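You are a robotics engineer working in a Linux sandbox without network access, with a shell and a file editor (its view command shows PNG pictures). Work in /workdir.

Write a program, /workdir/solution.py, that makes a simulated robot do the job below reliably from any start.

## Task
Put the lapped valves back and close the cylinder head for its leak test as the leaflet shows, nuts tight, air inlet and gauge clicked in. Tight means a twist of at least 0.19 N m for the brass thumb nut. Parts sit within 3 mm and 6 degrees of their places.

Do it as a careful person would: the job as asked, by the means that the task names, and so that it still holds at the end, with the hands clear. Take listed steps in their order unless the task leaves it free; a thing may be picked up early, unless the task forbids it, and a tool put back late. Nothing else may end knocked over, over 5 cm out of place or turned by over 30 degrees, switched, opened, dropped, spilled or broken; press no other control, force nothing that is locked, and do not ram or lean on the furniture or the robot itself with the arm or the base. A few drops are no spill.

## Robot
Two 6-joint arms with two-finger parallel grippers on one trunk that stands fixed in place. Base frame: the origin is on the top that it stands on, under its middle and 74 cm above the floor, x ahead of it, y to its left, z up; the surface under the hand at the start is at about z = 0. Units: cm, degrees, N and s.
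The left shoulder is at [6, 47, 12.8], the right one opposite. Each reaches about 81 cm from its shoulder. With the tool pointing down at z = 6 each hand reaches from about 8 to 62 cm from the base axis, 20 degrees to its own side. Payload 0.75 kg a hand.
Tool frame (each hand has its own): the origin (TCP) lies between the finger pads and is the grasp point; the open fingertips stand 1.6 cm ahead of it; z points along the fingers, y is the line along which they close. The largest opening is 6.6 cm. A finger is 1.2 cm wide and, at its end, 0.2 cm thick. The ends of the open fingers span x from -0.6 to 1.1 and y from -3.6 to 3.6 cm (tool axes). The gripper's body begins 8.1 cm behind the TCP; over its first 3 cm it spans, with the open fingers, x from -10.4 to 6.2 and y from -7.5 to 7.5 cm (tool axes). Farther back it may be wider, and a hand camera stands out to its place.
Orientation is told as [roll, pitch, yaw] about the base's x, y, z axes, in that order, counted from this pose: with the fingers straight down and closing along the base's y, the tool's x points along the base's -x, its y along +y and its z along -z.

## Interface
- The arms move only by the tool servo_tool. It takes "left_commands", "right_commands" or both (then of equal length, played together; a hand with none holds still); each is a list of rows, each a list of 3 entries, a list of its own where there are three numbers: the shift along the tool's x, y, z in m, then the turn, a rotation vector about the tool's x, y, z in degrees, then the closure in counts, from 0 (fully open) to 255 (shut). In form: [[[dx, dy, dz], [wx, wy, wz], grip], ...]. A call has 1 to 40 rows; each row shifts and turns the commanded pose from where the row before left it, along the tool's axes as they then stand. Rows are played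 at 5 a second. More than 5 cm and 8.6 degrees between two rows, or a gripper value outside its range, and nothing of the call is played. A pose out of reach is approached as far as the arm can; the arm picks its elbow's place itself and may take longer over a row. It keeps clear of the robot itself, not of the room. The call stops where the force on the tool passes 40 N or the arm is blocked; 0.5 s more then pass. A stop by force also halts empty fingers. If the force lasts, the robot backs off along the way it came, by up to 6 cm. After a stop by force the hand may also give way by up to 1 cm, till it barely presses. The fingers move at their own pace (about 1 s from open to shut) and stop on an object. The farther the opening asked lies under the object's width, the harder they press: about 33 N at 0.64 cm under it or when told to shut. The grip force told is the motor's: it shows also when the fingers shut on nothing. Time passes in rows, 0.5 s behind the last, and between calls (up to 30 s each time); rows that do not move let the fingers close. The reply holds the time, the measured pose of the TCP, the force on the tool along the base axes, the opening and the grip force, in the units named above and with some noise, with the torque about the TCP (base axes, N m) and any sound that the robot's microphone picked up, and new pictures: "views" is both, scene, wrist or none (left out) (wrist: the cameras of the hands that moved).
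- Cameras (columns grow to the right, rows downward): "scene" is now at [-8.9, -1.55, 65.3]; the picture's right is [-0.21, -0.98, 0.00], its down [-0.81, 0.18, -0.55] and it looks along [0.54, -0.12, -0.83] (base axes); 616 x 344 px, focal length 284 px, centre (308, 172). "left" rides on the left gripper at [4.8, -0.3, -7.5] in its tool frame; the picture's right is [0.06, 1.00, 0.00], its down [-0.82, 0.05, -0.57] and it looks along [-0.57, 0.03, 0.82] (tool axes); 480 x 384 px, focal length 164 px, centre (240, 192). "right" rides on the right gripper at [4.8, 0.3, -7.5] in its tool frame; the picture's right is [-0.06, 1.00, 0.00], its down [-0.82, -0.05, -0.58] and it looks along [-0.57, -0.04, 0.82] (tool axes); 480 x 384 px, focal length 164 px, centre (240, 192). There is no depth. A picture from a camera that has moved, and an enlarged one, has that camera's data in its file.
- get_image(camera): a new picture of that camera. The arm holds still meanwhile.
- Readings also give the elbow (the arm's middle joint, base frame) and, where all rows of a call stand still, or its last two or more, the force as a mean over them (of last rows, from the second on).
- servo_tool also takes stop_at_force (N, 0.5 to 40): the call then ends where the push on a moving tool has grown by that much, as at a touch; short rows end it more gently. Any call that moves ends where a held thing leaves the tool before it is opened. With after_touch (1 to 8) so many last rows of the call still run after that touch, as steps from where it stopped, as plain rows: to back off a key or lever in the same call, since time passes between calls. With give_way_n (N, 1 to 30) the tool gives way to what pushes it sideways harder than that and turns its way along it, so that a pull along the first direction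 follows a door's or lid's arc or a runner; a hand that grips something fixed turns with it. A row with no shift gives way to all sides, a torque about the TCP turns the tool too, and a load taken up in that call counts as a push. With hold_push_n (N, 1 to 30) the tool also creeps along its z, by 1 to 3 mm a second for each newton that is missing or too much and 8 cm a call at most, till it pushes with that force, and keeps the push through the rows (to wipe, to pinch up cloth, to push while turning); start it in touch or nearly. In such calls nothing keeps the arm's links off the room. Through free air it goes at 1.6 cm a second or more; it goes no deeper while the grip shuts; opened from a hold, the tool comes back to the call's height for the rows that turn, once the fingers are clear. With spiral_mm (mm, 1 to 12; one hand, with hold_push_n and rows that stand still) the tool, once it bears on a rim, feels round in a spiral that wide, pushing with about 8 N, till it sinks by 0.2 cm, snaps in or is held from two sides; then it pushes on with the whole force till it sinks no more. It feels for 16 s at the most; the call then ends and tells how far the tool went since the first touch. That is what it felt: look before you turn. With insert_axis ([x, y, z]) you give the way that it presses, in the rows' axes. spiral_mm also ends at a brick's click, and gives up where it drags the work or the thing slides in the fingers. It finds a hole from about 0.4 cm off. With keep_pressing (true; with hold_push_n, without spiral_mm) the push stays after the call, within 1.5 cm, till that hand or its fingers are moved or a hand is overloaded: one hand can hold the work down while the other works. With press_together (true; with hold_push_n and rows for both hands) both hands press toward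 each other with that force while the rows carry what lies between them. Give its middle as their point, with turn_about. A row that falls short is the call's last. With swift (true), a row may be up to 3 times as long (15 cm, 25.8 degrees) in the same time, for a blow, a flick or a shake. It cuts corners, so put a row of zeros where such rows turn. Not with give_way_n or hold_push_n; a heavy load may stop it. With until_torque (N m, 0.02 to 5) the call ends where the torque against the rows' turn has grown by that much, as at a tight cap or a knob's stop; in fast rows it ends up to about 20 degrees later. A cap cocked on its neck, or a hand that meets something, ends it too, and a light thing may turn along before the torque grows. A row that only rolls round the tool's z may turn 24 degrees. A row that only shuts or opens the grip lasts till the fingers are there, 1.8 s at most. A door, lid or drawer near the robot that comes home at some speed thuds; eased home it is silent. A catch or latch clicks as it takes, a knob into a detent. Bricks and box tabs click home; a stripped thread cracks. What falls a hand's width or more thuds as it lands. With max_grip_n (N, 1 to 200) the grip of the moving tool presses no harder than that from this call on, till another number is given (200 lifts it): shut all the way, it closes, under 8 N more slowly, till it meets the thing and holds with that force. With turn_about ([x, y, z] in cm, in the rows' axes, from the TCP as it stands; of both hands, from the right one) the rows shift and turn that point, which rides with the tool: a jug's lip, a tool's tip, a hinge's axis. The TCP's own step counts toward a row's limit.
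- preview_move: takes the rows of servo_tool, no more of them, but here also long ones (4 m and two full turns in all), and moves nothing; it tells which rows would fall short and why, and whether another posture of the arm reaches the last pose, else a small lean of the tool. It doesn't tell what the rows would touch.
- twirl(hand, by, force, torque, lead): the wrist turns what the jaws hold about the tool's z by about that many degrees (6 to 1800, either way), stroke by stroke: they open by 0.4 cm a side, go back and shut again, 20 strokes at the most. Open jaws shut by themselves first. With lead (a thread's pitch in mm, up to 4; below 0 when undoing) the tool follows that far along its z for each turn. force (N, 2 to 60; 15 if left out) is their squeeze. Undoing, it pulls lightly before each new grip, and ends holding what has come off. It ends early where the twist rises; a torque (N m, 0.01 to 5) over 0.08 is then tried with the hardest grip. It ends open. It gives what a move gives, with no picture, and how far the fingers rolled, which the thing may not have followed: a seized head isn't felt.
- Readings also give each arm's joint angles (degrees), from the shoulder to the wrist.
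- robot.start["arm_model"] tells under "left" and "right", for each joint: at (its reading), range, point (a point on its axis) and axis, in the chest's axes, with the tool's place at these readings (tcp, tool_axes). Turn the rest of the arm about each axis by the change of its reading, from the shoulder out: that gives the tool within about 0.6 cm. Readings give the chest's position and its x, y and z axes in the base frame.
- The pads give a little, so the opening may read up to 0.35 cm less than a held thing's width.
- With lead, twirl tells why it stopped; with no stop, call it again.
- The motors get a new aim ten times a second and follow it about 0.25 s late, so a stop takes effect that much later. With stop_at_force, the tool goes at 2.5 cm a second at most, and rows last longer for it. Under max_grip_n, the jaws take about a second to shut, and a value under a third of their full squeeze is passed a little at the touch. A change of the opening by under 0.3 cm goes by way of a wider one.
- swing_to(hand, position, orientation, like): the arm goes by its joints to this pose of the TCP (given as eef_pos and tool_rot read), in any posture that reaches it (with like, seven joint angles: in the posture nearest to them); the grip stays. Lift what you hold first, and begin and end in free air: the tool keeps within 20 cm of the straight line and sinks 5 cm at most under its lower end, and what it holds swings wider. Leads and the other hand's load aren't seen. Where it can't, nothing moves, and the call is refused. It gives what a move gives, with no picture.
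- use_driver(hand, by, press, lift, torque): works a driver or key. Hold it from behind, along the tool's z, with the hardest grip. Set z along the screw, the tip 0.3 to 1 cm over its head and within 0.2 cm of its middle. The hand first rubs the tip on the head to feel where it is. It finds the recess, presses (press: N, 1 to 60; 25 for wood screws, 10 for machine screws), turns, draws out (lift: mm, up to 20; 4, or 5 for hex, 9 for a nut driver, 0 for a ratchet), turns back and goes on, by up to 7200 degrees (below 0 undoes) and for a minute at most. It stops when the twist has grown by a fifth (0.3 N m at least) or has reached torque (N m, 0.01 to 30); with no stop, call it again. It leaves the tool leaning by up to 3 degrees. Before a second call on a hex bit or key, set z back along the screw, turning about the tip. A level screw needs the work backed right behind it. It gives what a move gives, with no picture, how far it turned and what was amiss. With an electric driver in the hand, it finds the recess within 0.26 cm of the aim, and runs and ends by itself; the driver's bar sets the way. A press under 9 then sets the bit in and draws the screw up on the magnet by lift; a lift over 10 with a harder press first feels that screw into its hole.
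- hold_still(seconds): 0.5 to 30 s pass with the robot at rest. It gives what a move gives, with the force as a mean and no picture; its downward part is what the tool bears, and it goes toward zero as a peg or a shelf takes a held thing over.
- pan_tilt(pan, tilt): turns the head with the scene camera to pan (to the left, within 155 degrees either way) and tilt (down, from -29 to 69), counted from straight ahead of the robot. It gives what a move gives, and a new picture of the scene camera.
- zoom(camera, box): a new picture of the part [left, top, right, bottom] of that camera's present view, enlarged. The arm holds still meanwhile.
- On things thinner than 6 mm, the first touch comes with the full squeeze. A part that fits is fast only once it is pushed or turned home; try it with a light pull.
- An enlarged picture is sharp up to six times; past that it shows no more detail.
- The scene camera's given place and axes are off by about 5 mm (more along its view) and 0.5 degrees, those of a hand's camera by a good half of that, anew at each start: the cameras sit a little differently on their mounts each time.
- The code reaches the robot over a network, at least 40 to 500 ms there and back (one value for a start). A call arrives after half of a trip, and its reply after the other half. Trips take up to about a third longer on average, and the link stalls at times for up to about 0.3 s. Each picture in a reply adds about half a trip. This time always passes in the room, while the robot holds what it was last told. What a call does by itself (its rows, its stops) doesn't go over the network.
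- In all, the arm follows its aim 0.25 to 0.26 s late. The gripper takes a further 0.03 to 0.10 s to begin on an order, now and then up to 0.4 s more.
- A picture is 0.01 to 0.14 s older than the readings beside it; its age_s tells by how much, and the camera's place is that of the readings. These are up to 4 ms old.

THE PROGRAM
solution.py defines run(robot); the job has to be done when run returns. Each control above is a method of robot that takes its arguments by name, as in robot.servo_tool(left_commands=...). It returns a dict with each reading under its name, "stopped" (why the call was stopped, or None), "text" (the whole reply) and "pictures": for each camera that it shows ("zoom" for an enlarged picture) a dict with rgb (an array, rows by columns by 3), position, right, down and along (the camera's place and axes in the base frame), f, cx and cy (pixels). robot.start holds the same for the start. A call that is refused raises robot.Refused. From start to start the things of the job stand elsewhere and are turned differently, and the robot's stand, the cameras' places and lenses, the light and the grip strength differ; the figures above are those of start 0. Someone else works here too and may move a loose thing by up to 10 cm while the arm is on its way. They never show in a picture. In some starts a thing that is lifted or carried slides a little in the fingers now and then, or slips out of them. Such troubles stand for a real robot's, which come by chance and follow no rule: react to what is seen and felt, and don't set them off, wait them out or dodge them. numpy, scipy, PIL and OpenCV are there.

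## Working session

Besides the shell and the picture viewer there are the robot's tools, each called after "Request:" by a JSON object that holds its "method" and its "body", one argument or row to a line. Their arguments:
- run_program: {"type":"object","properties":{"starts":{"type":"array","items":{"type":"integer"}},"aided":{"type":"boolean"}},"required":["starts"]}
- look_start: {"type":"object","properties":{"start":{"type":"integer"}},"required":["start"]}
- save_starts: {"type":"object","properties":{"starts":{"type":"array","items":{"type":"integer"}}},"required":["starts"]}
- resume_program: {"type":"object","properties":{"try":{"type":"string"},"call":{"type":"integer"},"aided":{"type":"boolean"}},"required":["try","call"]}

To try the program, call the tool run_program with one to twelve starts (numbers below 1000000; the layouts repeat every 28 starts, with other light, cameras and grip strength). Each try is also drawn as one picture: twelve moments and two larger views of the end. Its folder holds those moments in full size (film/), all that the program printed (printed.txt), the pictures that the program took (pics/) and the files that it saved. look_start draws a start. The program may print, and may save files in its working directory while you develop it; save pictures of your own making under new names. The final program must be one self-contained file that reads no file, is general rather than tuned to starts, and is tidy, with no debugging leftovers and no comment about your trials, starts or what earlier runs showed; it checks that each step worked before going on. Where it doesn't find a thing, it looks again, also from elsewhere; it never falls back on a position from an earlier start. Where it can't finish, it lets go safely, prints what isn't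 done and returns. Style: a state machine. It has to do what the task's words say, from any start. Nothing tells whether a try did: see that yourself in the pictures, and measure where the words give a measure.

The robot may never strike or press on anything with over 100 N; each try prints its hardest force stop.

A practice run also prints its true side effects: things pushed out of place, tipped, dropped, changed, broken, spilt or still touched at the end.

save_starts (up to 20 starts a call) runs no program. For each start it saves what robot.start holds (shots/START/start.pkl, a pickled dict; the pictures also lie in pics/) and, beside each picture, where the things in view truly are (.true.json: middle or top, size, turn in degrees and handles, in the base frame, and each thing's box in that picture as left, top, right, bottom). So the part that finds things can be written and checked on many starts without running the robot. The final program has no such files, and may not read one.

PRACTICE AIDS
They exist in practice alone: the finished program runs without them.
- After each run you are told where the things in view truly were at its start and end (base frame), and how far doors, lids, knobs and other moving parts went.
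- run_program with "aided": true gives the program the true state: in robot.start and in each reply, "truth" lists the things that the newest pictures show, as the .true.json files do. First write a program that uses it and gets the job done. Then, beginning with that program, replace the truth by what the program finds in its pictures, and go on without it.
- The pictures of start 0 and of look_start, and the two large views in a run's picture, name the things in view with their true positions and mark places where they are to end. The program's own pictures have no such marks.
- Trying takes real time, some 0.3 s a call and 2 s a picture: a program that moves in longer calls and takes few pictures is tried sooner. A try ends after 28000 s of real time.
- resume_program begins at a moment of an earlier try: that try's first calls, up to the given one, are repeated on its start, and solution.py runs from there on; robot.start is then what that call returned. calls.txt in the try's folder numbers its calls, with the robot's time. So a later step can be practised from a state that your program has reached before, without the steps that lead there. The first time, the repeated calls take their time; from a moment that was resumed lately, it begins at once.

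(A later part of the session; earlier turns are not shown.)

```bash
cd /workdir; cat src/70_find.py src/75_close.py
```

```text
# --------------------------------------------------------------------------------------------
# Finding things
# --------------------------------------------------------------------------------------------

SEAL_REST = 1.2


def resting(thing, slide, lift, tip, swing=8):
    """Stiffness for a thing that may slide and swing on the bench."""
    return leeway((slide, slide, lift), (tip, tip, swing), pose(thing.kind.middle, thing.pose[:3, :3].T))


def turned(thing, rotation):
    """The thing's pose, turned about its middle."""
    return pose(thing.middle, rotation) @ shifted(thing.pose, -thing.middle)


def balanced(view, white):
    """Hue, saturation and value, with the camera's colour cast taken out."""
    return cv2.split(cv2.cvtColor(cv2.GaussianBlur((view.rgb / white).astype(np.float32), (0, 0), 1.0), cv2.COLOR_RGB2HSV))


def tint_map(view, white, tint):
    """How well each pixel has this tint, from 0 to 1."""
    if tint not in view.tints:
        hue, saturation, value = balanced(view, white)
        slack = np.minimum.reduce([(tint.spread - np.abs(wrap(hue - tint.hue))) / 6 + (tint.spread >= 180),
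                                   (saturation - tint.saturation[0]) / 0.12, (tint.saturation[1] - saturation) / 0.12,
                                   (value - tint.value[0]) / 0.2, (tint.value[1] - value) / 0.2])
        view.tints[tint] = (np.clip(slack + 0.5, 0, 1) * (view.hidden == 0)).astype(np.float32)
    return view.tints[tint]


def likeness(view, white, thing):
    """From 0 to about 1: how much of a thing the view takes in, and shows in the right colours."""
    eye, colours = apply(thing.into, view.eye), []
    for points, normals, tint in thing.kind.patches:
        pixels = view.project(apply(thing.pose, points))
        shown = view.shows(pixels) & (normals is None or (unit(eye - points) * normals).sum(1) > 0.3)
        if shown.sum() > 2:
            colours.append(view.lookup(tint_map(view, white, tint), pixels[shown]).mean())
    shown = view.shows(view.project(apply(thing.pose, thing.kind.inside)))
    return min(1, 0.3 + min(colours, default=0)) * min(1, shown.mean() / 0.75) * thing.belief


def find_head(views):
    """The head's pose as these views from one place show it, or None."""
    view = mosaic(views, (10, 50, -55, 20), DECK_HEIGHT, 11)
    anywhere = halved((view.hidden == 0).astype(np.float32)[..., None])[0]
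    found = matches(view, halved(view.response(3)), anywhere, DECKS, pose([0, 0, DECK_HEIGHT]), range(-45, 46, 5))
    fits = [fit(HEAD, placed, [view], leeway((1, 1, 0.01), (0.01, 0.01, 8)), (6, 4, 3, 3, 2, 2))
            for _, placed in sorted(found, key=lambda match: -match[0])[:6]]
    head, share = max(fits, key=lambda result: result[1], default=(None, 0))
    return head if share > 0.42 else None


def leaflet_feet(view, white):
    """For places along the bench, how far ahead the leaflets stand there."""
    _, saturation, value = balanced(view, white)
    x = view.on_plane(np.c_[np.zeros(view.size[1]), np.arange(view.size[1])], 0)[:, 0]
    y = view.on_plane(np.c_[np.arange(view.size[0]), np.zeros(view.size[0])], 0)[:, 1]
    paper = ((value > 1.15) & (saturation < 0.22) & (x[:, None] > 42)).astype(np.uint8)
    _, labels, boxes, _ = cv2.connectedComponentsWithStats(cv2.morphologyEx(paper, cv2.MORPH_OPEN, np.ones((3, 3))))
    sheets = (boxes[:, cv2.CC_STAT_WIDTH] > 14 * DENSITY)[labels] & (labels > 0)
    feet = np.where(sheets, x[:, None], LEAFLET_FOOT).min(0)
    feet = ndimage.minimum_filter1d(ndimage.median_filter(feet, 10 * DENSITY), 4 * DENSITY)
    return y[::-DENSITY], np.minimum(feet[::-DENSITY], LEAFLET_FOOT)


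def set_on_boards(thing, eye, boards):
    """Move a thing that was taken to lie on the bench top along the line of sight, onto any board under it."""
    foot = thing.middle * [1, 1, 0]
    ray = foot + (eye - foot) * np.arange(0, 3.5, 0.1)[:, None] / eye[2]
    hit = np.any([board.distance(ray) < 0.05 for board in boards] + [ray[:, 2] == 0], 0)
    thing.move_to(shifted(thing.pose, ray[hit][-1] - foot))


def in_sight(thing, view, bench):
    inside = apply(thing.pose, thing.kind.inside)
    return bench.possible(inside).mean() > 0.8 and bench.hides(inside, view.eye).mean() < 0.35


def sightings(view, white, kind, bench):
    """Things of a kind that a mosaic may show, each with its merit."""
    big = kind.radius > 5
    edges = halved(view.response(4 if big else 2))
    tinted = np.max([tint_map(view, white, tint) for _, _, tint in kind.patches], 0)
    tinted = halved(cv2.dilate(tinted, np.ones((3, 3)))[..., None])[0]
    step = np.degrees((0.85 if big else 0.55) / kind.radius)
    for tilt in kind.tilts:
        straight = tilt in (0, 180)
        headings = [0] if kind.round and straight else np.arange(*((0, 360) if kind.grips else (-45, 45)), step)
        posture = shifted(kind.lying(tilt), EZ * SEAL_REST * (kind is SEALS))
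        found = sorted(matches(view, edges, tinted, kind, posture, headings), key=lambda match: -match[0])
        things = (Thing(kind, placed, score) for score, placed in found)
        for thing in itertools.islice((t for t in things if kind in BOARDS or in_sight(t, view, bench)), 2 * kind.count + 4):
            set_on_boards(thing, view.eye, bench.boards if kind is not SEALS else [])
            height = thing.middle[2]
            stiffness = resting(thing, 1.0 if big else 0.6, 1.5 if big else 0.03, 0.3 if straight else 6)
            placed, share = fit(kind.shape, thing.pose, [view], stiffness, (7, 5, 4, 3, 2, 2) if big else (5, 3, 3, 2, 2))
            thing.move_to(placed)
            thing.merit = (share + thing.merit) / 2 if kind in BOARDS else share
            thing.merit *= likeness(view, white, thing)
            thing.move_to(shifted(placed, view.on_plane(view.project(thing.middle), height) - thing.middle))
            yield thing


def detect(view, white, kinds, bench, least):
    """The things of these kinds that a mosaic shows; no two of them share their pixels."""
    clutter, taken = np.zeros_like(view.hidden), np.zeros_like(view.hidden)
    for hull in (hull for board in bench.boards for hull in board.hulls()):
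        if np.ptp(hull[:, 2]) > 1 and np.ptp(hull[:, :2], axis=0).max() < 3:
            view.cover(clutter, hull, 2)
    seen, things = [thing for kind in kinds for thing in sightings(view, white, kind, bench)], []
    for thing in seen:
        thing.merit *= 1 - 0.4 * view.lookup(clutter, view.project(apply(thing.pose, thing.kind.inside))).mean()
        thing.merit *= 0.7 ** sum(kind is thing.kind and np.linalg.norm(at - thing.middle) < 1.5 for kind, at in bench.mistakes)
    for thing in sorted(seen, key=lambda t: -t.merit - 0.04 * t.kind.radius * (t.kind in PARTS)):
        room = sum(other.kind is thing.kind for other in things) < thing.kind.count + (thing.kind in PARTS)
        if room and thing.merit > least and view.lookup(taken, view.project(apply(thing.pose, thing.kind.inside))).mean() < 0.4:
            things.append(thing)
            for hull in thing.hulls():
                view.cover(taken, hull, 2)
    return things


def hide_known(view, bench):
    """Leave out of a mosaic what is so high on the head or the robot that no part can be in front of it."""
    for hull in (hull for thing in bench.fixed() + ROBOT_BODIES for hull in thing.hulls()):
        if hull[:, 2].max() > TALLEST_PART:
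            view.hide(np.clip(hull, [-np.inf, -np.inf, TALLEST_PART], [np.inf, np.inf, view.eye[2] - 3]), 1)


def shown(view, bench, points):
    return view.shows(view.project(points)) & ~bench.hides(points, view.eye)


def take_in(bench, view, white, near):
    """Enter the parts that a mosaic shows, and lower the doubt about what it has shown."""
    found = detect(view, white, [kind for kind in PARTS if bench.missing(kind)], bench, 0.3)
    for old in list(bench.loose):
        rivals = [new for new in found if np.linalg.norm((new.middle - old.middle)[:2]) < 2.2]
        if any(new.kind is old.kind or new.merit > 0.8 * old.merit for new in rivals):
            bench.loose.remove(old)
        else:
            found = [new for new in found if new not in rivals]
            old.merit *= 0.6 if shown(view, bench, old.corners).all() else 1
    bench.doubt[shown(view, bench, bench.spots.reshape(-1, 3)).reshape(bench.doubt.shape)] *= 0.12 if near else 0.3
    for thing in found:
        thing.near = near
        bench.suspect(thing.middle, 5, 0.6 * (thing.merit < 0.45 and not near))
    bench.loose += found
    bench.name_valves()


def survey_scene(robot, bench, pan, tilt):
    """Look over the whole bench with the scene camera. Returns whether the head was found."""
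    lens = robot.pan_tilt(pan=pan, tilt=tilt)["pictures"]["scene"]
    camera = camera_pose(lens)
    views = [View(robot.zoom(camera="scene", box=[float(edge) for edge in part])["pictures"]["zoom"], camera)
             for part in tiles(lens, camera, WORK_AREA, 0, DENSITY + 1)]
    bench.head = find_head(views)
    if bench.head is None:
        return False
    view = mosaic(views, WORK_AREA, 0)
    white = np.median(deck_colours(view, bench.head, HEAD), 0)
    hide_known(view, bench)
    bench.leaflets = leaflet_feet(view, white)
    bench.boards = detect(view, white, BOARDS, bench, 0.4)
    take_in(bench, view, white, False)
    return True


def look_over(hand, bench, spot, dice):
    """Look at the bench round a spot from steeply above, with a hand's camera."""
    obstacles, spots = bench.obstacles(), bench.spots.reshape(-1, 3)
    close = np.linalg.norm(spots - spot, axis=1) < 11
    weights, options = bench.doubt.ravel()[close] * bench.possible(spots[close]) + 1e-6, []
    bench.doubt[close.reshape(bench.doubt.shape)] *= 0.6
    for distance in (27, 33):
        for q, sight in camera_postures(hand, spot, distance, [-0.12, 0, 1], (0, 12, 25, 40), 45):
            unseen = np.average(bench.hides(spots[close], spot - distance * sight), weights=weights)
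            options.append((angle_between(sight, -EZ) / 30 + 3 * unseen + distance / 15 + abs(q[3]) / 100
                            + abs(q[5] - hand.q[5]) / 400 + dice.uniform(0, 0.4), q))
    q = next((q for _, q in sorted(options, key=lambda option: option[0])
              if obstacles.arm_clearance(hand, q, FULL_GAP) > 2.4), None)
    if q is not None:
        hand.grip = 0
        hand.follow(route(hand, q, obstacles))
        see_bench(hand, bench, spot)


def see_bench(hand, bench, spot):
    view = mosaic([snapshot(hand, ring(spot, 12, pitch=3)[0])], (spot[0] - 19, spot[0] + 19, spot[1] - 19, spot[1] + 19), 0)
    hide_known(view, bench)
    take_in(bench, view, hand.white, True)
# --------------------------------------------------------------------------------------------
# Close looks: at a part before it is taken, at a part in the fingers, and at the head
# --------------------------------------------------------------------------------------------

PRESENT = 0.33


def other_postures(thing):
    """Poses that a thing seen from afar might truly have."""
    axis = thing.pose[:3, 2]
    if not thing.kind.round:
        turns = [turn(EZ * swing) for swing in (0, -5, 5)]
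    elif abs(axis[2]) > 0.98:
        turns = [turn(EY * tilt) for tilt in (0, 180) if tilt in thing.kind.tilts]
    else:
        across = unit(np.cross(EZ, axis))
        turns = [turn(EZ * swing + across * tip) for swing in (0, -7, 7) for tip in (0, -10, 10)] + [turn(EZ * 180)]
    return [turned(thing, rotation) for rotation in turns]


def settle(thing, views, bench):
    """Fit a thing again, taking it to stand straight and on its support where it nearly does."""
    axis, lift, tip = thing.pose[:3, 2], 0.6, 6
    expected = thing.pose
    if abs(axis[2]) > np.cos(np.radians(4)):
        expected, tip = turned(thing, turn_between(axis, EZ * np.sign(axis[2]))), 0.4
    aloft = apply(expected, thing.kind.corners)[:, 2].min() - bench.support(thing.middle)
    if abs(aloft) < 0.45:
        expected, lift = shifted(expected, -EZ * aloft), 0.12
    placed, share = fit(thing.kind.shape, thing.pose, views, resting(thing, 1, lift, tip), (4, 3, 2.5, 2, 2), expected)
    thing.move_to(placed)
    return share


def see_part(hand, bench, thing):
    """Look at a loose part from some way off. Returns the view and the part as it truly lies, or None for it."""
    view = snapshot(hand, surround(thing.corners, 2.0))
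    best = None
    for kind in [kind for kind in VALVES if bench.missing(kind)] if thing.kind in VALVES else [thing.kind]:
        tip = 3 if abs(thing.pose[2, 2]) > 0.98 else 8
        placed, _ = locate(kind.shape, other_postures(thing), [view], resting(thing, 2.0, 0.6, tip), 2.0, 4)
        seen = Thing(kind, placed, near=True)
        seen.merit = settle(seen, [view], bench) * likeness(view, hand.white, seen)
        best = seen if best is None or seen.merit > best.merit else best
    return view, best if best.merit > PRESENT else None


def see_part_again(hand, bench, thing, first_view):
    """Look at a part from just above it. Returns whether it is still there."""
    view = snapshot(hand, surround(thing.corners, 0.7))
    placed, share = locate(thing.kind.shape, [thing.pose], [view], resting(thing, 0.3, 0.15, 2, 3), 0.4, 2)
    if share < PRESENT - 0.05:
        return False
    thing.move_to(placed)
    settle(thing, [first_view, view], bench)
    return True


def see_load(hand, load, hold):
    """Measure how a part sits in the fingers; it may have slid. Returns the share of its edges found."""
    kind = load.kind
    view = snapshot(hand, surround(apply(hand.tool @ load.pose, kind.corners), 1.0))
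    guess, frame = hand.tool @ load.pose, pose(hold.centre, load.pose[:3, :3].T)
    play = 6 if kind in VALVES else 1

    def swung(*turns):
        return [guess @ frame @ pose(rotation=turn(w)) @ inverse(frame) for w in turns]

    guesses = [guess] + (swung((0, 8, 0), (0, -8, 0), (5, 0, 5), (-5, 0, -5)) if kind in VALVES else [])
    placed, share = locate(kind.shape, guesses, [view], leeway((0.1, 0.1, 0.06), (play, 2 * play, play), frame), 0.4)
    guesses += swung(*[(0, angle, 0) for angle in (-24, -14, -6, 6, 14, 24)])
    slid_to, slid_share = locate(kind.shape, guesses, [view], leeway((0.5, 0.1, 0.5), (play + 1, 12, play + 1), frame), 1.2, 4)
    if slid_share > share + 0.1:
        placed, share = slid_to, slid_share
    if share > PRESENT - 0.1:
        load.move_to(inverse(hand.tool) @ placed)
    return share


def see_head(hand, bench, screen):
    """The view and the head's pose as the hand sees it now; screen is a thing that hides some of it."""
    view = snapshot(hand, surround(apply(bench.head, DECK.piece[0]), 0.5))
    shape = Group([bench.assembly()], [(screen.kind.shape, inverse(bench.head) @ screen.pose)])
    head, share = locate(shape, [bench.head], [view], leeway(0.2, 0.4), 0.4, 2)
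    return view, head if share > PRESENT else bench.head


def see_fitted(hand, bench, kind, place, highest):
    """Look for a part at or above its place in the head's frame. Returns its pose there and the share of edges found."""
    view, head = see_head(hand, bench, Thing(kind, bench.head @ place))
    fits = []
    for height in np.arange(0, highest, 0.3):
        guess = shifted(place, EZ * height)
        shape = Group([kind.shape], [(bench.assembly(), inverse(guess))])
        placed, share = fit(shape, head @ guess, [view], leeway((0.08, 0.08, 0.15), 1.0), (5, 4, 3, 2, 2))
        fits.append((share + 0.08 * (height == 0), inverse(head) @ placed, share))
    return max(fits, key=lambda entry: entry[0])[1:]
```

```bash
cd /workdir; cat src/80_plan.py src/60_sight.py; cat dev/dbg.py dev/lg.sh dev/dm.py dev/ed.py dev/b.sh
```

```text
# --------------------------------------------------------------------------------------------
# Planning: which hand takes a thing, and how, so that it can also put it in its place
# --------------------------------------------------------------------------------------------


class Seat:
    """A place for a part, in the head's frame.

    heights, over that place: where the hand looks before it goes in, where the part is lined up,
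    where it first meets what guides it, and the highest and lowest at which it is let go.
    leans: the least, best and greatest lean of the hand from the part's axis.
    """

    def __init__(self, name, kind, placed, heights, leans, pad=PAD_MIDDLE, grips=None):
        self.name, self.kind, self.pose, self.leans, self.pad, self.grips = name, kind, placed, leans, pad, grips
        self.look, self.hover, self.entry, self.highest, self.lowest = heights

    def holds(self, thing):
        leans = [lean for lean in np.arange(-135, 136, 7.5) if self.leans[0] <= lean <= self.leans[2]]
        return self.kind.holds(thing.pose, leans, self.pad, self.grips)

    def lean_cost(self, hold):
        return 0 if self.leans[1] is None else min(((hold.lean - self.leans[1]) / 25) ** 2, 2 + abs(hold.lean) / 60)


VALVE_HEIGHTS, PORT_HEIGHTS = (8.0, 4.9, 4.0, 3.3, 2.1), (2.1, 1.5, 1.1, 0, 0)
SEATS = ([Seat("large valve", LARGE, pose([1.35, 0.3, -7.6]), VALVE_HEIGHTS, (35, 60, 100), grips=1),
          Seat("small valve", SMALL, pose([-1.25, 0.3, -7.6]), VALVE_HEIGHTS, (35, 60, 100), grips=1)]
         + [Seat(f"dowel {k + 1}", DOWELS, pose([x, y, -0.7]), (4.3, 3.7, 3.3, 2.4, 1.2), (-10, 18, 55))
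            for k, (x, y) in enumerate(DOWEL_STUDS)]
         + [Seat("seal", SEALS, pose(), (3.65, 3.05, 2.6, 1.2, 0.6), (-30, 8, 50)),
            Seat("plate", PLATES, pose([0, 0, 0.3]), (3.4, 2.8, 2.3, 0, 0), (-20, 0, 30))]
         + [Seat(f"thumb nut {k + 1}", NUTS, pose([x, y, 1.5]), (2.1, 1.5, 1.1, 0.7, 0.7), (0, 0, 0), 0.1, 1)
            for k, (x, y) in enumerate(STUDS)]
         + [Seat("air inlet", INLETS, pose([*PORTS[0], 2.0]), PORT_HEIGHTS, (-45, 5, 100)),
            Seat("gauge", GAUGES, pose([*PORTS[1], 2.0]), PORT_HEIGHTS, (-45, 0, 100))])
LOOK_BACK, BARRED, DETOUR = 6.0, 50.0, 4.0


class Plan:
    def __init__(self, cost, hand, thing, hold, seat):
        self.cost, self.hand, self.thing, self.hold, self.seat = cost, hand, thing, hold, seat


def cheapest(plans):
    return min((plan for plan in plans if plan is not None), key=lambda plan: plan.cost, default=None)


def backed(tool, distance):
    return tool @ pose([0, 0, -distance])


def lifted(tool):
    return shifted(backed(tool, 1.5), 0.7 * EZ)


def open_gap(width):
    return min(width + 1.4, FULL_GAP)


def passage_cost(hand, stops, obstacles):
    """What it costs to pass through these (tool pose, gap); over BARRED where that cannot be done."""
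    joints = [hand.joints_for(tool) for tool, _ in stops]
    margin = min(joint_margin(q) for q in joints)
    if margin < 3 or np.abs(np.diff(joints, axis=0)).max(initial=0) > 45:
        return BARRED + 3 + max(3 - margin, 0)
    free = 2.5
    for q, (_, gap) in zip(joints, stops):
        free = min(free, obstacles.arm_clearance(hand, q, gap, floor=-0.1))
        if free < 0.12:
            return BARRED + 2 - 10 * free
    wrist = (joints[0][3] / 110) ** 2 + (joints[0][5] / 220) ** 2
    return 4 * max(0.7 - free, 0) + 0.2 * max(1.5 - free, 0) + 0.08 * max(15 - margin, 0) + wrist


def take_cost(hand, thing, hold, obstacles):
    tool, gap = thing.pose @ hold.tool, open_gap(hold.width)
    if thing.kind.shape.distance(apply(hold.tool, finger_points(hold.width + 0.5))).min() < 0.08:
        return BARRED
    stops = [(tool, gap), (backed(tool, 1.5), gap), (backed(tool, 3.5), gap), (backed(tool, LOOK_BACK), FULL_GAP),
             (lifted(tool), hold.width)]
    return passage_cost(hand, stops, obstacles)


def best_fitting(hand, seat, grip, width, head, obstacles):
    """The cheapest way to seat a part that has the tool at pose grip: (cost, spin, height to let go at)."""
    best = np.inf, 0, seat.highest
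    for spin in range(0, 360, 15) if seat.kind.round else (0,):
        tool = head @ seat.pose @ flat(0, 0, 0, spin) @ grip
        askew = 6 * tool[2, 1] ** 2
        for height in np.arange(seat.lowest, seat.highest + 0.01, 0.3):
            low = shifted(tool, EZ * height)
            stops = [(low, min(width + 0.7, FULL_GAP)), (shifted(tool, EZ * seat.entry), width),
                     (shifted(tool, EZ * (seat.look + 1)), width), (backed(low, 2), min(width + 0.7, FULL_GAP))]
            extra = askew + 0.7 * (height - seat.lowest)
            if extra >= best[0]:
                break
            best = min(best, (passage_cost(hand, stops, obstacles) + extra, spin, height))
    return best


def direct_plan(hands, thing, seat, head, obstacles, bound=BARRED):
    """The cheapest plan under a bound that takes the thing straight to a seat, or None."""
    best, fittings = None, {}
    options = [(hold.cost + seat.lean_cost(hold) + 2 * (hand.side == "left"), hand, hold)
               for hold in seat.holds(thing) for hand in hands]
    for cost, hand, hold in sorted(options, key=lambda option: option[0]):
        if cost + min([fitting for fitting in fittings.values() if best] or [0]) >= bound:
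            break
        key = hand.side, hold.style if thing.kind.round else id(hold)
        if cost + fittings.get(key, 0) < bound:
            cost += take_cost(hand, thing, hold, obstacles)
            if cost < bound and key not in fittings:
                fittings[key] = best_fitting(hand, seat, hold.tool, hold.width, head, obstacles)[0]
            if cost + fittings.get(key, 0) < bound:
                bound = cost + fittings[key]
                best = Plan(bound, hand, thing, hold, seat)
    return best


def free_spot(bench, kind, side, obstacles):
    """A spot of bare bench top in front of the robot, handy for that side's arm and for the right one."""
    spots = np.array([[x, y, 1.0] for x in np.arange(9, 19, 1.5) for y in np.arange(-30, 12, 1.5)])
    room = np.min([thing.distance(spots) for thing in obstacles.things + ROBOT_FEET], 0) - kind.radius
    headroom = np.min([thing.distance(spots + 8 * EZ) for thing in (obstacles.things[0], ROBOT_FEET[2])], 0)
    reach = [np.linalg.norm((spots - SHOULDERS[arm])[:, :2], axis=1) for arm in (side, "right")]
    return spots[np.argmax(np.minimum(room, 4) + 0.4 * np.minimum(headroom, 13)
                           - 0.2 * sum(np.maximum(np.abs(r - 38) - 10, 0) for r in reach))] * [1, 1, 0]


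def bench_seat(bench, kind, placed):
    return Seat("bench", kind, inverse(bench.head) @ placed, (2.0, 1.0, 0, 0, 0), (-135, None, 135))


def way_station(bench, hand, load, width):
    """The handiest place on the bench to lay down what a hand holds."""
    kind, obstacles = load.kind, bench.obstacles()
    spot = free_spot(bench, kind, hand.side, obstacles)
    seats = [bench_seat(bench, kind, flat(*spot, angle) @ kind.lying(tilt))
             for tilt in kind.tilts if tilt in (0, 90) or kind in VALVES for angle in range(-135, 181, 45)]
    return min(seats, key=lambda seat: best_fitting(hand, seat, load.into, width, bench.head, obstacles)[0])


def stopovers(bench, thing, seat, hands, obstacles):
    """Places on the bench for a part on its way to a seat, each with what the rest of the way costs."""
    kind, found = thing.kind, []
    tilts = [tilt for tilt in kind.tilts if kind in VALVES or tilt == 0 or tilt == 90 and thing.tilt > 45]
    for hand, tilt in itertools.product(hands, tilts):
        spot = free_spot(bench, kind, hand.side, obstacles)
        for angle in (0,) if kind.round and tilt == 0 else range(-135, -44, 45) if kind.round else range(0, 360, 45):
            placed = flat(*spot, angle) @ kind.lying(tilt)
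            onward = direct_plan(hands[:1], Thing(kind, placed), seat, bench.head, obstacles, 12)
            helps = tilt == 90 and (thing.tilt > 120 or np.linalg.norm(thing.middle - spot) > 6)
            rest = onward.cost if onward else 12 if helps else None
            if rest is not None:
                found.append((rest, hand, bench_seat(bench, kind, placed)))
    return sorted(found, key=lambda entry: entry[0])


def plan_for(hands, thing, seat, bench):
    """The best first move that brings a thing toward a seat: straight there, or by way of the bench."""
    obstacles = bench.obstacles(thing)
    best = direct_plan(hands, thing, seat, bench.head, obstacles)
    if best is not None and best.cost < 2 * DETOUR:
        return best
    for rest, hand, stop in stopovers(bench, thing, seat, hands, obstacles):
        bound = (BARRED if best is None else best.cost) - rest - DETOUR
        plan = direct_plan([hand], thing, stop, bench.head, obstacles, bound)
        if plan is not None:
            plan.cost += rest + DETOUR
            best = plan
    return best
# --------------------------------------------------------------------------------------------
# Looking with the hands' cameras, and calibrating the arms by it
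# --------------------------------------------------------------------------------------------


def zoom_box(lens, camera, points, most=6.0):
    """The part of a camera's picture that takes in these points."""
    size = np.array(lens["rgb"].shape[1::-1], float)
    local = apply(inverse(camera), points)
    pixels = np.clip(lens["f"] * local[:, :2] / np.maximum(local[:, 2:], 0.5) + [lens["cx"], lens["cy"]], 0, size)
    span = size * np.clip((np.ptp(pixels, axis=0) / size).max(), 1 / most, 1)
    corner = np.clip((pixels.min(0) + pixels.max(0) - span) / 2, 0, size - span)
    return np.r_[corner, np.minimum(corner + span, size)].tolist()


def surround(points, margin):
    return np.vstack([points + margin * step for step in np.vstack([np.eye(3), -np.eye(3)])])


def snapshot(hand, points, most=5.0):
    """A picture of these points by the hand's camera, with the fingers left out."""
    box_ = zoom_box(hand.robot.start["pictures"][hand.side], hand.tool @ hand.mount(), points, most)
    picture = hand.robot.zoom(camera=hand.side, box=box_)["pictures"]["zoom"]
    hand.q = hand.picture_joints(picture)
    view = View(picture, hand.tool @ hand.mount())
    for side, corners in itertools.product((1, -1), FINGER_SHADOWS):
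        finger = (corners + EY * max(hand.gap, 0) / 2) * [1, side, 1]
        view.hide(apply(hand.tool, finger), 0.03 * view.scale_at(hand.tool[:3, 3]) + 2)
    return view


def locate(shape, guesses, views, stiffness, radius, count=3):
    """The best fit of a shape within radius cm of one of the guesses, and the share of its edges found."""
    view, starts = views[-1], []
    for guess in guesses:
        pixels = radius * view.scale_at(guess[:3, 3])
        slack = int(np.clip(pixels / 14, 1, 4))
        starts += [(score, start, guess) for score, start in sweep(shape, guess, view, pixels + 2, slack, count)]
    best = guesses[0], 0.0
    for _, start, guess in sorted(starts, key=lambda entry: -entry[0])[:count + 1]:
        reaches = (2 * slack + 2, 1.5 * slack + 2, 3, 3, 2.5, 2)
        best = max(best, fit(shape, start, views, stiffness, reaches, guess), key=lambda result: result[1])
    return best


def certainty(shape, placed, view, floor):
    """Weights for the six directions of a nudge, by how well the view pins the shape down."""
    offsets, weights, slopes = edge_terms(shape, placed, view, 2)
    weights = weights / (1 + (offsets / 0.8) ** 2) ** 2
    doubt = 1.5 ** 2 * np.linalg.inv(slopes.T @ (weights[:, None] * slopes) + 0.01 * np.eye(6))
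    return np.linalg.cholesky(np.linalg.inv(doubt + np.diag(np.repeat(floor, 3)) ** 2)).T


def camera_postures(hand, target, distance, aim, leans, roll_step):
    """Joint angles in reach, with the line of sight, from which the camera has a target in direction aim (tool axes)."""
    outward = heading(target - SHOULDERS[hand.side])
    for lean, roll in itertools.product(leans, range(0, 360, roll_step)):
        for way in range(0, 360 if lean else 1, 45):
            rotation = turn(level(outward + way) * lean) @ turn(EZ * (outward + roll)) @ TOOL_DOWN
            sight = rotation @ unit(aim)
            q = hand.joints_for(pose(target - distance * sight - rotation @ hand.mount()[:3, 3], rotation))
            if sight[2] < -0.66 and joint_margin(q) > 8 and abs(q[3]) < 70 and abs(q[5]) < 140:
                yield q, sight


def deck_colours(view, head, shape):
    """Colours of the bare deck, which is grey and so gives a camera's colour cast."""
    points = np.array(BARE_DECK, float)
    pixels = view.project(apply(head, points))
    return list(view.lookup(view.rgb, pixels)[view.shows(pixels) & ~shape.blocks(points, apply(inverse(head), view.eye))])


class Calibration:
    """Finds a hand's errors from its camera's views of its own fingers and of the head."""

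    SPREAD = np.r_[[1.5, 1.0, 1.0, 2, 2, 2.5], [0.4] * 4, [0.3] * 6, [1.0, 0.5, 0.5]]
    MIDDLE = np.array([0.0, 1.8, 0.5])

    def __init__(self, hand, bench):
        self.hand, self.bench = hand, bench
        self.of_fingers, self.of_head, self.greys = [], [], []

    def viewpoints(self, count):
        """Joint angles, as unlike as may be, from which the camera sees the deck."""
        hand, obstacles, found = self.hand, self.bench.obstacles(margin=UNCALIBRATED), []
        for distance in (17, 22, 28, 35, 42):
            if len(found) < 60:
                found += [q for q, _ in camera_postures(hand, apply(self.bench.head, self.MIDDLE), distance,
                                                        [-0.3, 0, 1], (0, 20, 40, 60), 30)]
        weights, picked = np.array([2, 2, 2, 1.2, 1.5, 0.4]), []
        while found and len(picked) < count:
            apart = [min(np.linalg.norm((q - p) * weights) for p in picked) if picked else -np.abs(q[3:6:2]).sum()
                     for q in found]
            q = found.pop(int(np.argmax(apart)))
            if obstacles.arm_clearance(hand, q, FULL_GAP) > 1.3:
                picked.append(q)
        return picked[:1] + sorted(picked[1:], key=lambda q: q[5])

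    def see_fingers(self):
        hand, marks = self.hand, finger_marks(self.hand.gap)
        view = snapshot(hand, surround(apply(hand.tool, marks.piece[0]), 0.9))
        view.hidden[3:-3, 3:-3] = 0
        tool, share = locate(marks, [hand.tool], [view], leeway(0.3, 0.4), 0.9)
        if share > 0.45:
            self.of_fingers.append((inverse(view.camera) @ tool, certainty(marks, tool, view, (0.03, 0.5))))
            self.solve()

    def see_head(self):
        hand, head, shape = self.hand, self.bench.head, self.bench.assembly()
        doubt = (4.5, 2.0, 1.2, 0.8)[min(len(self.of_head), 3)]
        view = snapshot(hand, surround(apply(head, DECK.piece[0]), min(doubt, 3.5)))
        guesses = [nudged(head, [0, 0, 0, 0, 0, yaw]) for yaw in ((0, -4, 4) if doubt > 1.5 else (0,))]
        seen, share = locate(shape, guesses, [view], leeway(doubt, 4), doubt)
        seen, share = fit(shape, seen, [view], leeway(1, 4), (6, 4, 3, 2, 2))
        if share > 0.4:
            self.of_head.append((hand.q, inverse(view.camera) @ seen, certainty(shape, seen, view, (0.025, 0.06))))
            self.greys += deck_colours(view, seen, shape)
            self.solve()

    def misfit(self, errors):
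        hand = self.hand
        mount = hand.mount(errors)
        terms = [weights @ difference(mount @ seen, pose()) for seen, weights in self.of_fingers]
        terms += [weights @ difference(hand.tool_at(q, errors) @ mount @ seen, self.bench.head)
                  for q, seen, weights in self.of_head]
        return np.concatenate([np.arcsinh(term / 4) * 4 for term in terms] + [errors / self.SPREAD])

    def solve(self):
        self.hand.errors = least_squares(self.misfit, self.hand.errors, max_nfev=12).x

    def run(self):
        """Returns whether enough was seen."""
        self.hand.grip = 0
        for k, q in enumerate(self.viewpoints(8)):
            self.hand.follow(route(self.hand, q, self.bench.obstacles(margin=UNCALIBRATED)))
            if k % 2 == 0 and len(self.of_fingers) < 3:
                self.see_fingers()
            self.see_head()
        if len(self.of_head) < 4 or not self.of_fingers or not self.greys:
            return False
        self.hand.white = np.median(self.greys, 0)
        return True


# ======== development wrapper ========
import pickle, time, traceback, builtins
np.set_printoptions(precision=2,suppress=True,linewidth=200)
G=dict(job=None,n=0,views=[],t0=time.time(),calls=0,rec=[],pics=[],truth=[],state='')
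LOG=None
def print(*a,loud=False):
    global LOG
    LOG=LOG or open('log.txt','w')
    builtins.print(*a,file=LOG,flush=True)
    if loud or str(a[0]).startswith(('Not done','All parts')): builtins.print(*a)
def F(v): return '['+' '.join('%.2f'%x for x in np.ravel(v))+']'
def show(tag,view,items,scale=1):
    m=(255*(view.rgb/255.)**0.8).astype(np.uint8)
    m[view.hidden>0]=(m[view.hidden>0]*0.8+np.array([0,0,30])).astype(np.uint8)
    cols=[(0,255,0),(255,0,255),(0,255,255),(255,255,0),(255,0,0)]
    for k,(shape,T) in enumerate(items):
        for u in outline(shape,T,view)[1]:
            cv2.circle(m,tuple(int(v) for v in np.rint(u*16)),10,cols[k%5],-1,cv2.LINE_AA,4)
    cv2.imwrite('d%03d_%s.jpg'%(G['n'],tag),m[...,::-1],[cv2.IMWRITE_JPEG_QUALITY,85]); G['n']+=1
    return 'd%d'%(G['n']-1)
def ser(x):
    if isinstance(x,Thing): return ('T',x.kind.name,x.pose.copy(),x.merit,x.near)
    if isinstance(x,Kind): return ('K',x.name)
    if isinstance(x,Bench): return ('B',{k:ser(v) for k,v in vars(x).items() if k!='spots'})
    if isinstance(x,Hand): return ('H',x.side,x.q.copy(),x.errors.copy(),x.gap,x.white)
    if isinstance(x,Hold): return ('O',dict(vars(x)))
    if isinstance(x,View): return ('V',cv2.imencode('.png',x.rgb)[1],cv2.imencode('.png',x.hidden)[1],x.f,x.centre,x.camera)
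    if isinstance(x,list): return [ser(v) for v in x]
    if isinstance(x,tuple): return ('U',[ser(v) for v in x])
    return x.copy() if isinstance(x,np.ndarray) else x
def wrap_fn(name,after,before=None,record=True):
    old=globals()[name]
    def new(*a,**k):
        b=before(*a,**k) if before else None
        if record: args=ser(list(a)); first=len(G['pics']); n=G['n']
        r=old(*a,**k); after(r,b,*a,**k)
        if record: G['rec'].append(dict(fn=name,n=n,args=args,pics=G['pics'][first:],truth=G['truth'],state=G['state']))
        return r
    globals()[name]=new
def true_off(kind,middle):
    key=kind.name.split()[-1]
    c=[np.array(x['centre']) for x in G['truth'] if key==x['name'].split()[-1] and 'centre' in x]
    return ' true'+F(min((p-middle for p in c),key=np.linalg.norm)) if c else ''
wrap_fn('snapshot',lambda r,b,*a,**k:G['views'].append(r) or G['views'].__delitem__(slice(0,-3)),record=False)
def _a(r,b,hand,bench,thing):
    v,s=r
    if s is None: print('   look: NOT FOUND',thing.kind.name,F(thing.middle),true_off(thing.kind,thing.middle),show('look',v,[(thing.kind.shape,thing.pose)]))
    else: print('   look',s.kind.name,'d',F(s.middle-thing.middle),'z %.2f tilt %.0f merit %.2f'%(s.middle[2],s.tilt,s.merit),show('look',v,[(s.kind.shape,s.pose)]))
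wrap_fn('see_part',_a)
def _a(r,b,hand,bench,thing,v1):
    v=G['views'][-1]
    print('   look2',r,F(thing.middle-b),'%.2f'%fit(thing.kind.shape,thing.pose,[v],leeway(.01,.01),(2,))[1],true_off(thing.kind,thing.middle),show('look2',v,[(thing.kind.shape,thing.pose)]))
wrap_fn('see_part_again',_a,lambda h,b,t,v:t.middle.copy())
def _a(r,b,hand,load,hold):
    v=G['views'][-1]
    print('   held',F(apply(load.pose,hold.centre)-apply(b,hold.centre)),F(turn_of(load.pose@inverse(b))),'%.2f gap %.2f'%(r,hand.gap),true_off(load.kind,apply(hand.tool,load.middle)),show('held',v,[(load.kind.shape,hand.tool@load.pose)]))
wrap_fn('see_load',_a,lambda h,l,o:l.pose.copy())
def _a(r,b,hand,bench,screen):
    v,H=r; shape=Group([bench.assembly()],[(screen.kind.shape,inverse(bench.head)@screen.pose)]); G['site']=r
    if G['state']=='verify': return
    print('   site',F(difference(bench.head,H)),'%.2f n%d'%(fit(shape,H,[v],leeway(.01,.01),(2,))[1],len(outline(shape,H,v)[0])),show('site',v,[(shape,H)]))
wrap_fn('see_head',_a)
def _a(r,b,hand,bench,kind,place,*rest):
    v,H=G['site']
    print('   fitted',F(difference(place,r[0])),'%.2f'%r[1],true_off(kind,apply(H@r[0],kind.middle)),show('fitted',v,[(Group([kind.shape],[(bench.assembly(),inverse(r[0]))]),H@r[0])]))
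wrap_fn('see_fitted',_a)
def _a(r,b,bench,view,white,near):
    new=[t for t in bench.loose if t not in b]
    print('   seen',' | '.join('%s %s t%.0f %.2f'%(t.kind.name,F(t.middle),t.tilt,t.merit) for t in new),'leaf %.1f'%bench.leaflets[1].min(),show('seen',view,[(t.kind.shape,t.pose) for t in new+bench.boards]))
wrap_fn('take_in',_a,lambda bench,*a:list(bench.loose))
def wrap_method(cls,name,after):
    old=getattr(cls,name)
    def new(self,*a,**k):
        try: return old(self,*a,**k)
        finally: after(self,*a,**k)
    setattr(cls,name,new)
def where(tag):
    j=G['job']; h=j.hand; s='   %s'%tag
    if j.load is not None and j.target is not None:
        now=h.tool@j.load.pose; s+=' %s tilt %.1f'%(F(apply(inverse(j.target),now[:3,3]) if j.target[2,2]>0.9 else now[:3,3]-j.target[:3,3]),angle_between(now[:3,2],j.target[:3,2]))
    print(s,'F',F(h.force),h.heard[-12:] if G['state']=='click' else '')
wrap_method(Hand,'trim',lambda s,*a:where('trim'))
wrap_method(Hand,'sink',lambda s,*a:where('sunk'))
wrap_method(Job,'lower_to',lambda s,h,*a:where('down %.1f'%h))
def _l(s,target,*a,**k):
    e=difference(s.tool,target)
    if np.linalg.norm(e[:3])>0.35 or np.linalg.norm(e[3:])>2: print('   line off',F(e),'lag',F(s.lag[:,0]),F(s.lag[:,1]))
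wrap_method(Hand,'line',_l)
def _r(s,angle,gap,**k):
    if angle>0: print('   roll %d q5 %.1f tip %s tw %.2f gap %.2f %.0fN'%(angle,s.q[5],F(apply(s.tool,[0,0,1.6])-G['job'].target[:3,3]),s.twist,s.gap,s.reply[s.side+'_grip_force']),F(s.force),'STOP' if s.reply['stopped'] else '')
wrap_method(Hand,'roll',_r)
def _c(s):
    m=s.misfit(s.hand.errors)
    print('   cal',s.hand.side,len(s.of_fingers),len(s.of_head),'rms %.2f'%np.sqrt(np.mean(m**2)),F(s.hand.errors),s.hand.white)
wrap_method(Calibration,'run',_c)
def state_wrap(name):
    old=getattr(Job,name)
    def new(self):
        G['job']=self; G['state']=name
        t=max(h.reply['clock'] for h in self.hands)
        print('%s t=%.0f c=%d real=%.0f'%(name.upper(),t,G['calls'],time.time()-G['t0']))
        if name=='grasp':
            h=self.hand; p=self.plan; print('   at',F(apply(inverse(h.tool),apply(p.thing.pose,p.hold.centre))-apply(inverse(p.hold.tool),p.hold.centre)),F(h.force))
        if name=='choose': G['rec'].append(dict(fn='choose',n=G['n'],call=G['calls'],args=ser([self.bench,self.hands]),todo=[s.name for s in self.todo],pics=[],truth=G['truth']))
        try: r=old(self)
        except Interrupted: print('   text:',[l for l in self.hand.reply['text'].split('\n') if not l.startswith(('left_','right_','chest','head','clock'))],F(self.hand.tool[:3,3]),F(self.hand.q),F(self.hand.force)); raise
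        except Exception: print(traceback.format_exc(),loud=True); raise
        if name=='choose' and self.plan is not None and r in (State.APPROACH,State.CALIBRATE):
            p=self.plan; print('   plan %s %s -> %s %s lean %.0f z%.1f depth %.2f cost %.1f'%(p.thing.kind.name,F(p.thing.middle),p.seat.name,p.hand.side,p.hold.lean,p.hold.centre[2],p.hold.style[2],p.cost))
        if name=='grasp' and self.load is None: print('   GAP WRONG')
        if t>G.get('limit',1500): print('Not done: dev time limit at',name,len(self.todo),'left'); return State.END
        return r
    setattr(Job,name,new)
for _s in State:
    if _s is not State.END: state_wrap(_s.name.lower())
class Counted:
    def __init__(s,r): s.r=r; s.start=r.start; s.Refused=r.Refused
    def __getattr__(s,n):
        def f(**k):
            G['calls']+=1; r=getattr(s.r,n)(**k)
            if r.get('truth'): G['truth']=r['truth']['things'] if isinstance(r['truth'],dict) else r['truth']
            if n=='zoom' and k['camera']!='scene':
                p=dict(r['pictures']['zoom']); p['rgb']=cv2.imencode('.png',p['rgb'])[1]; G['pics'].append(p)
            if n=='hold_still' and G['state']=='tighten': print('      still %.2f'%r['right_torque'][2])
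            if 'heard' in r.get('text','') and G['state']!='click': print('   HEARD',r['text'].partition('heard')[2].split('\n')[0])
            return r
        return f
def run(robot):
    cv2.setNumThreads(1)
    try: Job(Counted(robot)).run()
    finally: pickle.dump(G['rec'],open('rec.pkl','wb'))
#!/bin/bash
# lg.sh run [from-pattern] [lines]
cut -c1-${W:-165} /workdir/runs/$1*/log.txt | grep -v "^CHOOSE\|^GRASP\|^CARRY\|^INSERT\|^RELEASE\|^VERIFY\|^SEARCH\|still\|roll 3[0-9][0-9]" | sed -n "/${2:-SURVEY}/,\$p" | head -${3:-40}
import sys,glob
sys.path.insert(0,'/workdir/dev')
from logv import *
run=glob.glob('/workdir/runs/'+sys.argv[1]+'*')[0]
fs=sorted(glob.glob(run+'/d[0-9]*.jpg'))
sel=sys.argv[2] if len(sys.argv)>2 else ':'
if ':' in sel: fs=eval('fs[%s]'%sel)
else: fs=[fs[int(k)] for k in sel.split(',')]
cols=int(sys.argv[3]) if len(sys.argv)>3 else 4
sc=float(sys.argv[4]) if len(sys.argv)>4 else 0.8
mont([Image.open(f) for f in fs],cols,'/workdir/v/a.png',sc,[f.split('/')[-1] for f in fs])
print(len(fs),Image.open(fs[0]).size)
def sub(f,a,b,n=1):
    import glob
    f=glob.glob('/workdir/src/%s*.py'%f)[0] if f.isdigit() else f
    s=open(f).read(); assert s.count(a)>=1,(f,a); open(f,'w').write(s.replace(a,b) if n==0 else s.replace(a,b,n))
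def between(f,a,b,new):
    import glob
    f=glob.glob('/workdir/src/%s*.py'%f)[0] if f.isdigit() else f
    s=open(f).read(); i=s.index(a); j=s.index(b,i+1) if b else len(s); open(f,'w').write(s[:i]+new+s[j:])
#!/bin/bash
# build solution.py: b.sh (clean) or b.sh d [extra files] (with the development wrapper)
cd /workdir
python3 - "$@" <<'P'
import sys,glob
parts=[open(f).read().rstrip('\n') for f in sorted(glob.glob('src/*.py'))]
s='\n\n\n'.join(parts)+'\n'
if len(sys.argv)>1: s+=open('dev/dbg.py').read()+''.join(open(f).read() for f in sys.argv[2:])
open('solution.py','w').write(s)
P
python3 -m py_compile solution.py && python3 -c "import solution" && (python3 -m pyflakes solution.py 2>/dev/null; true)
```

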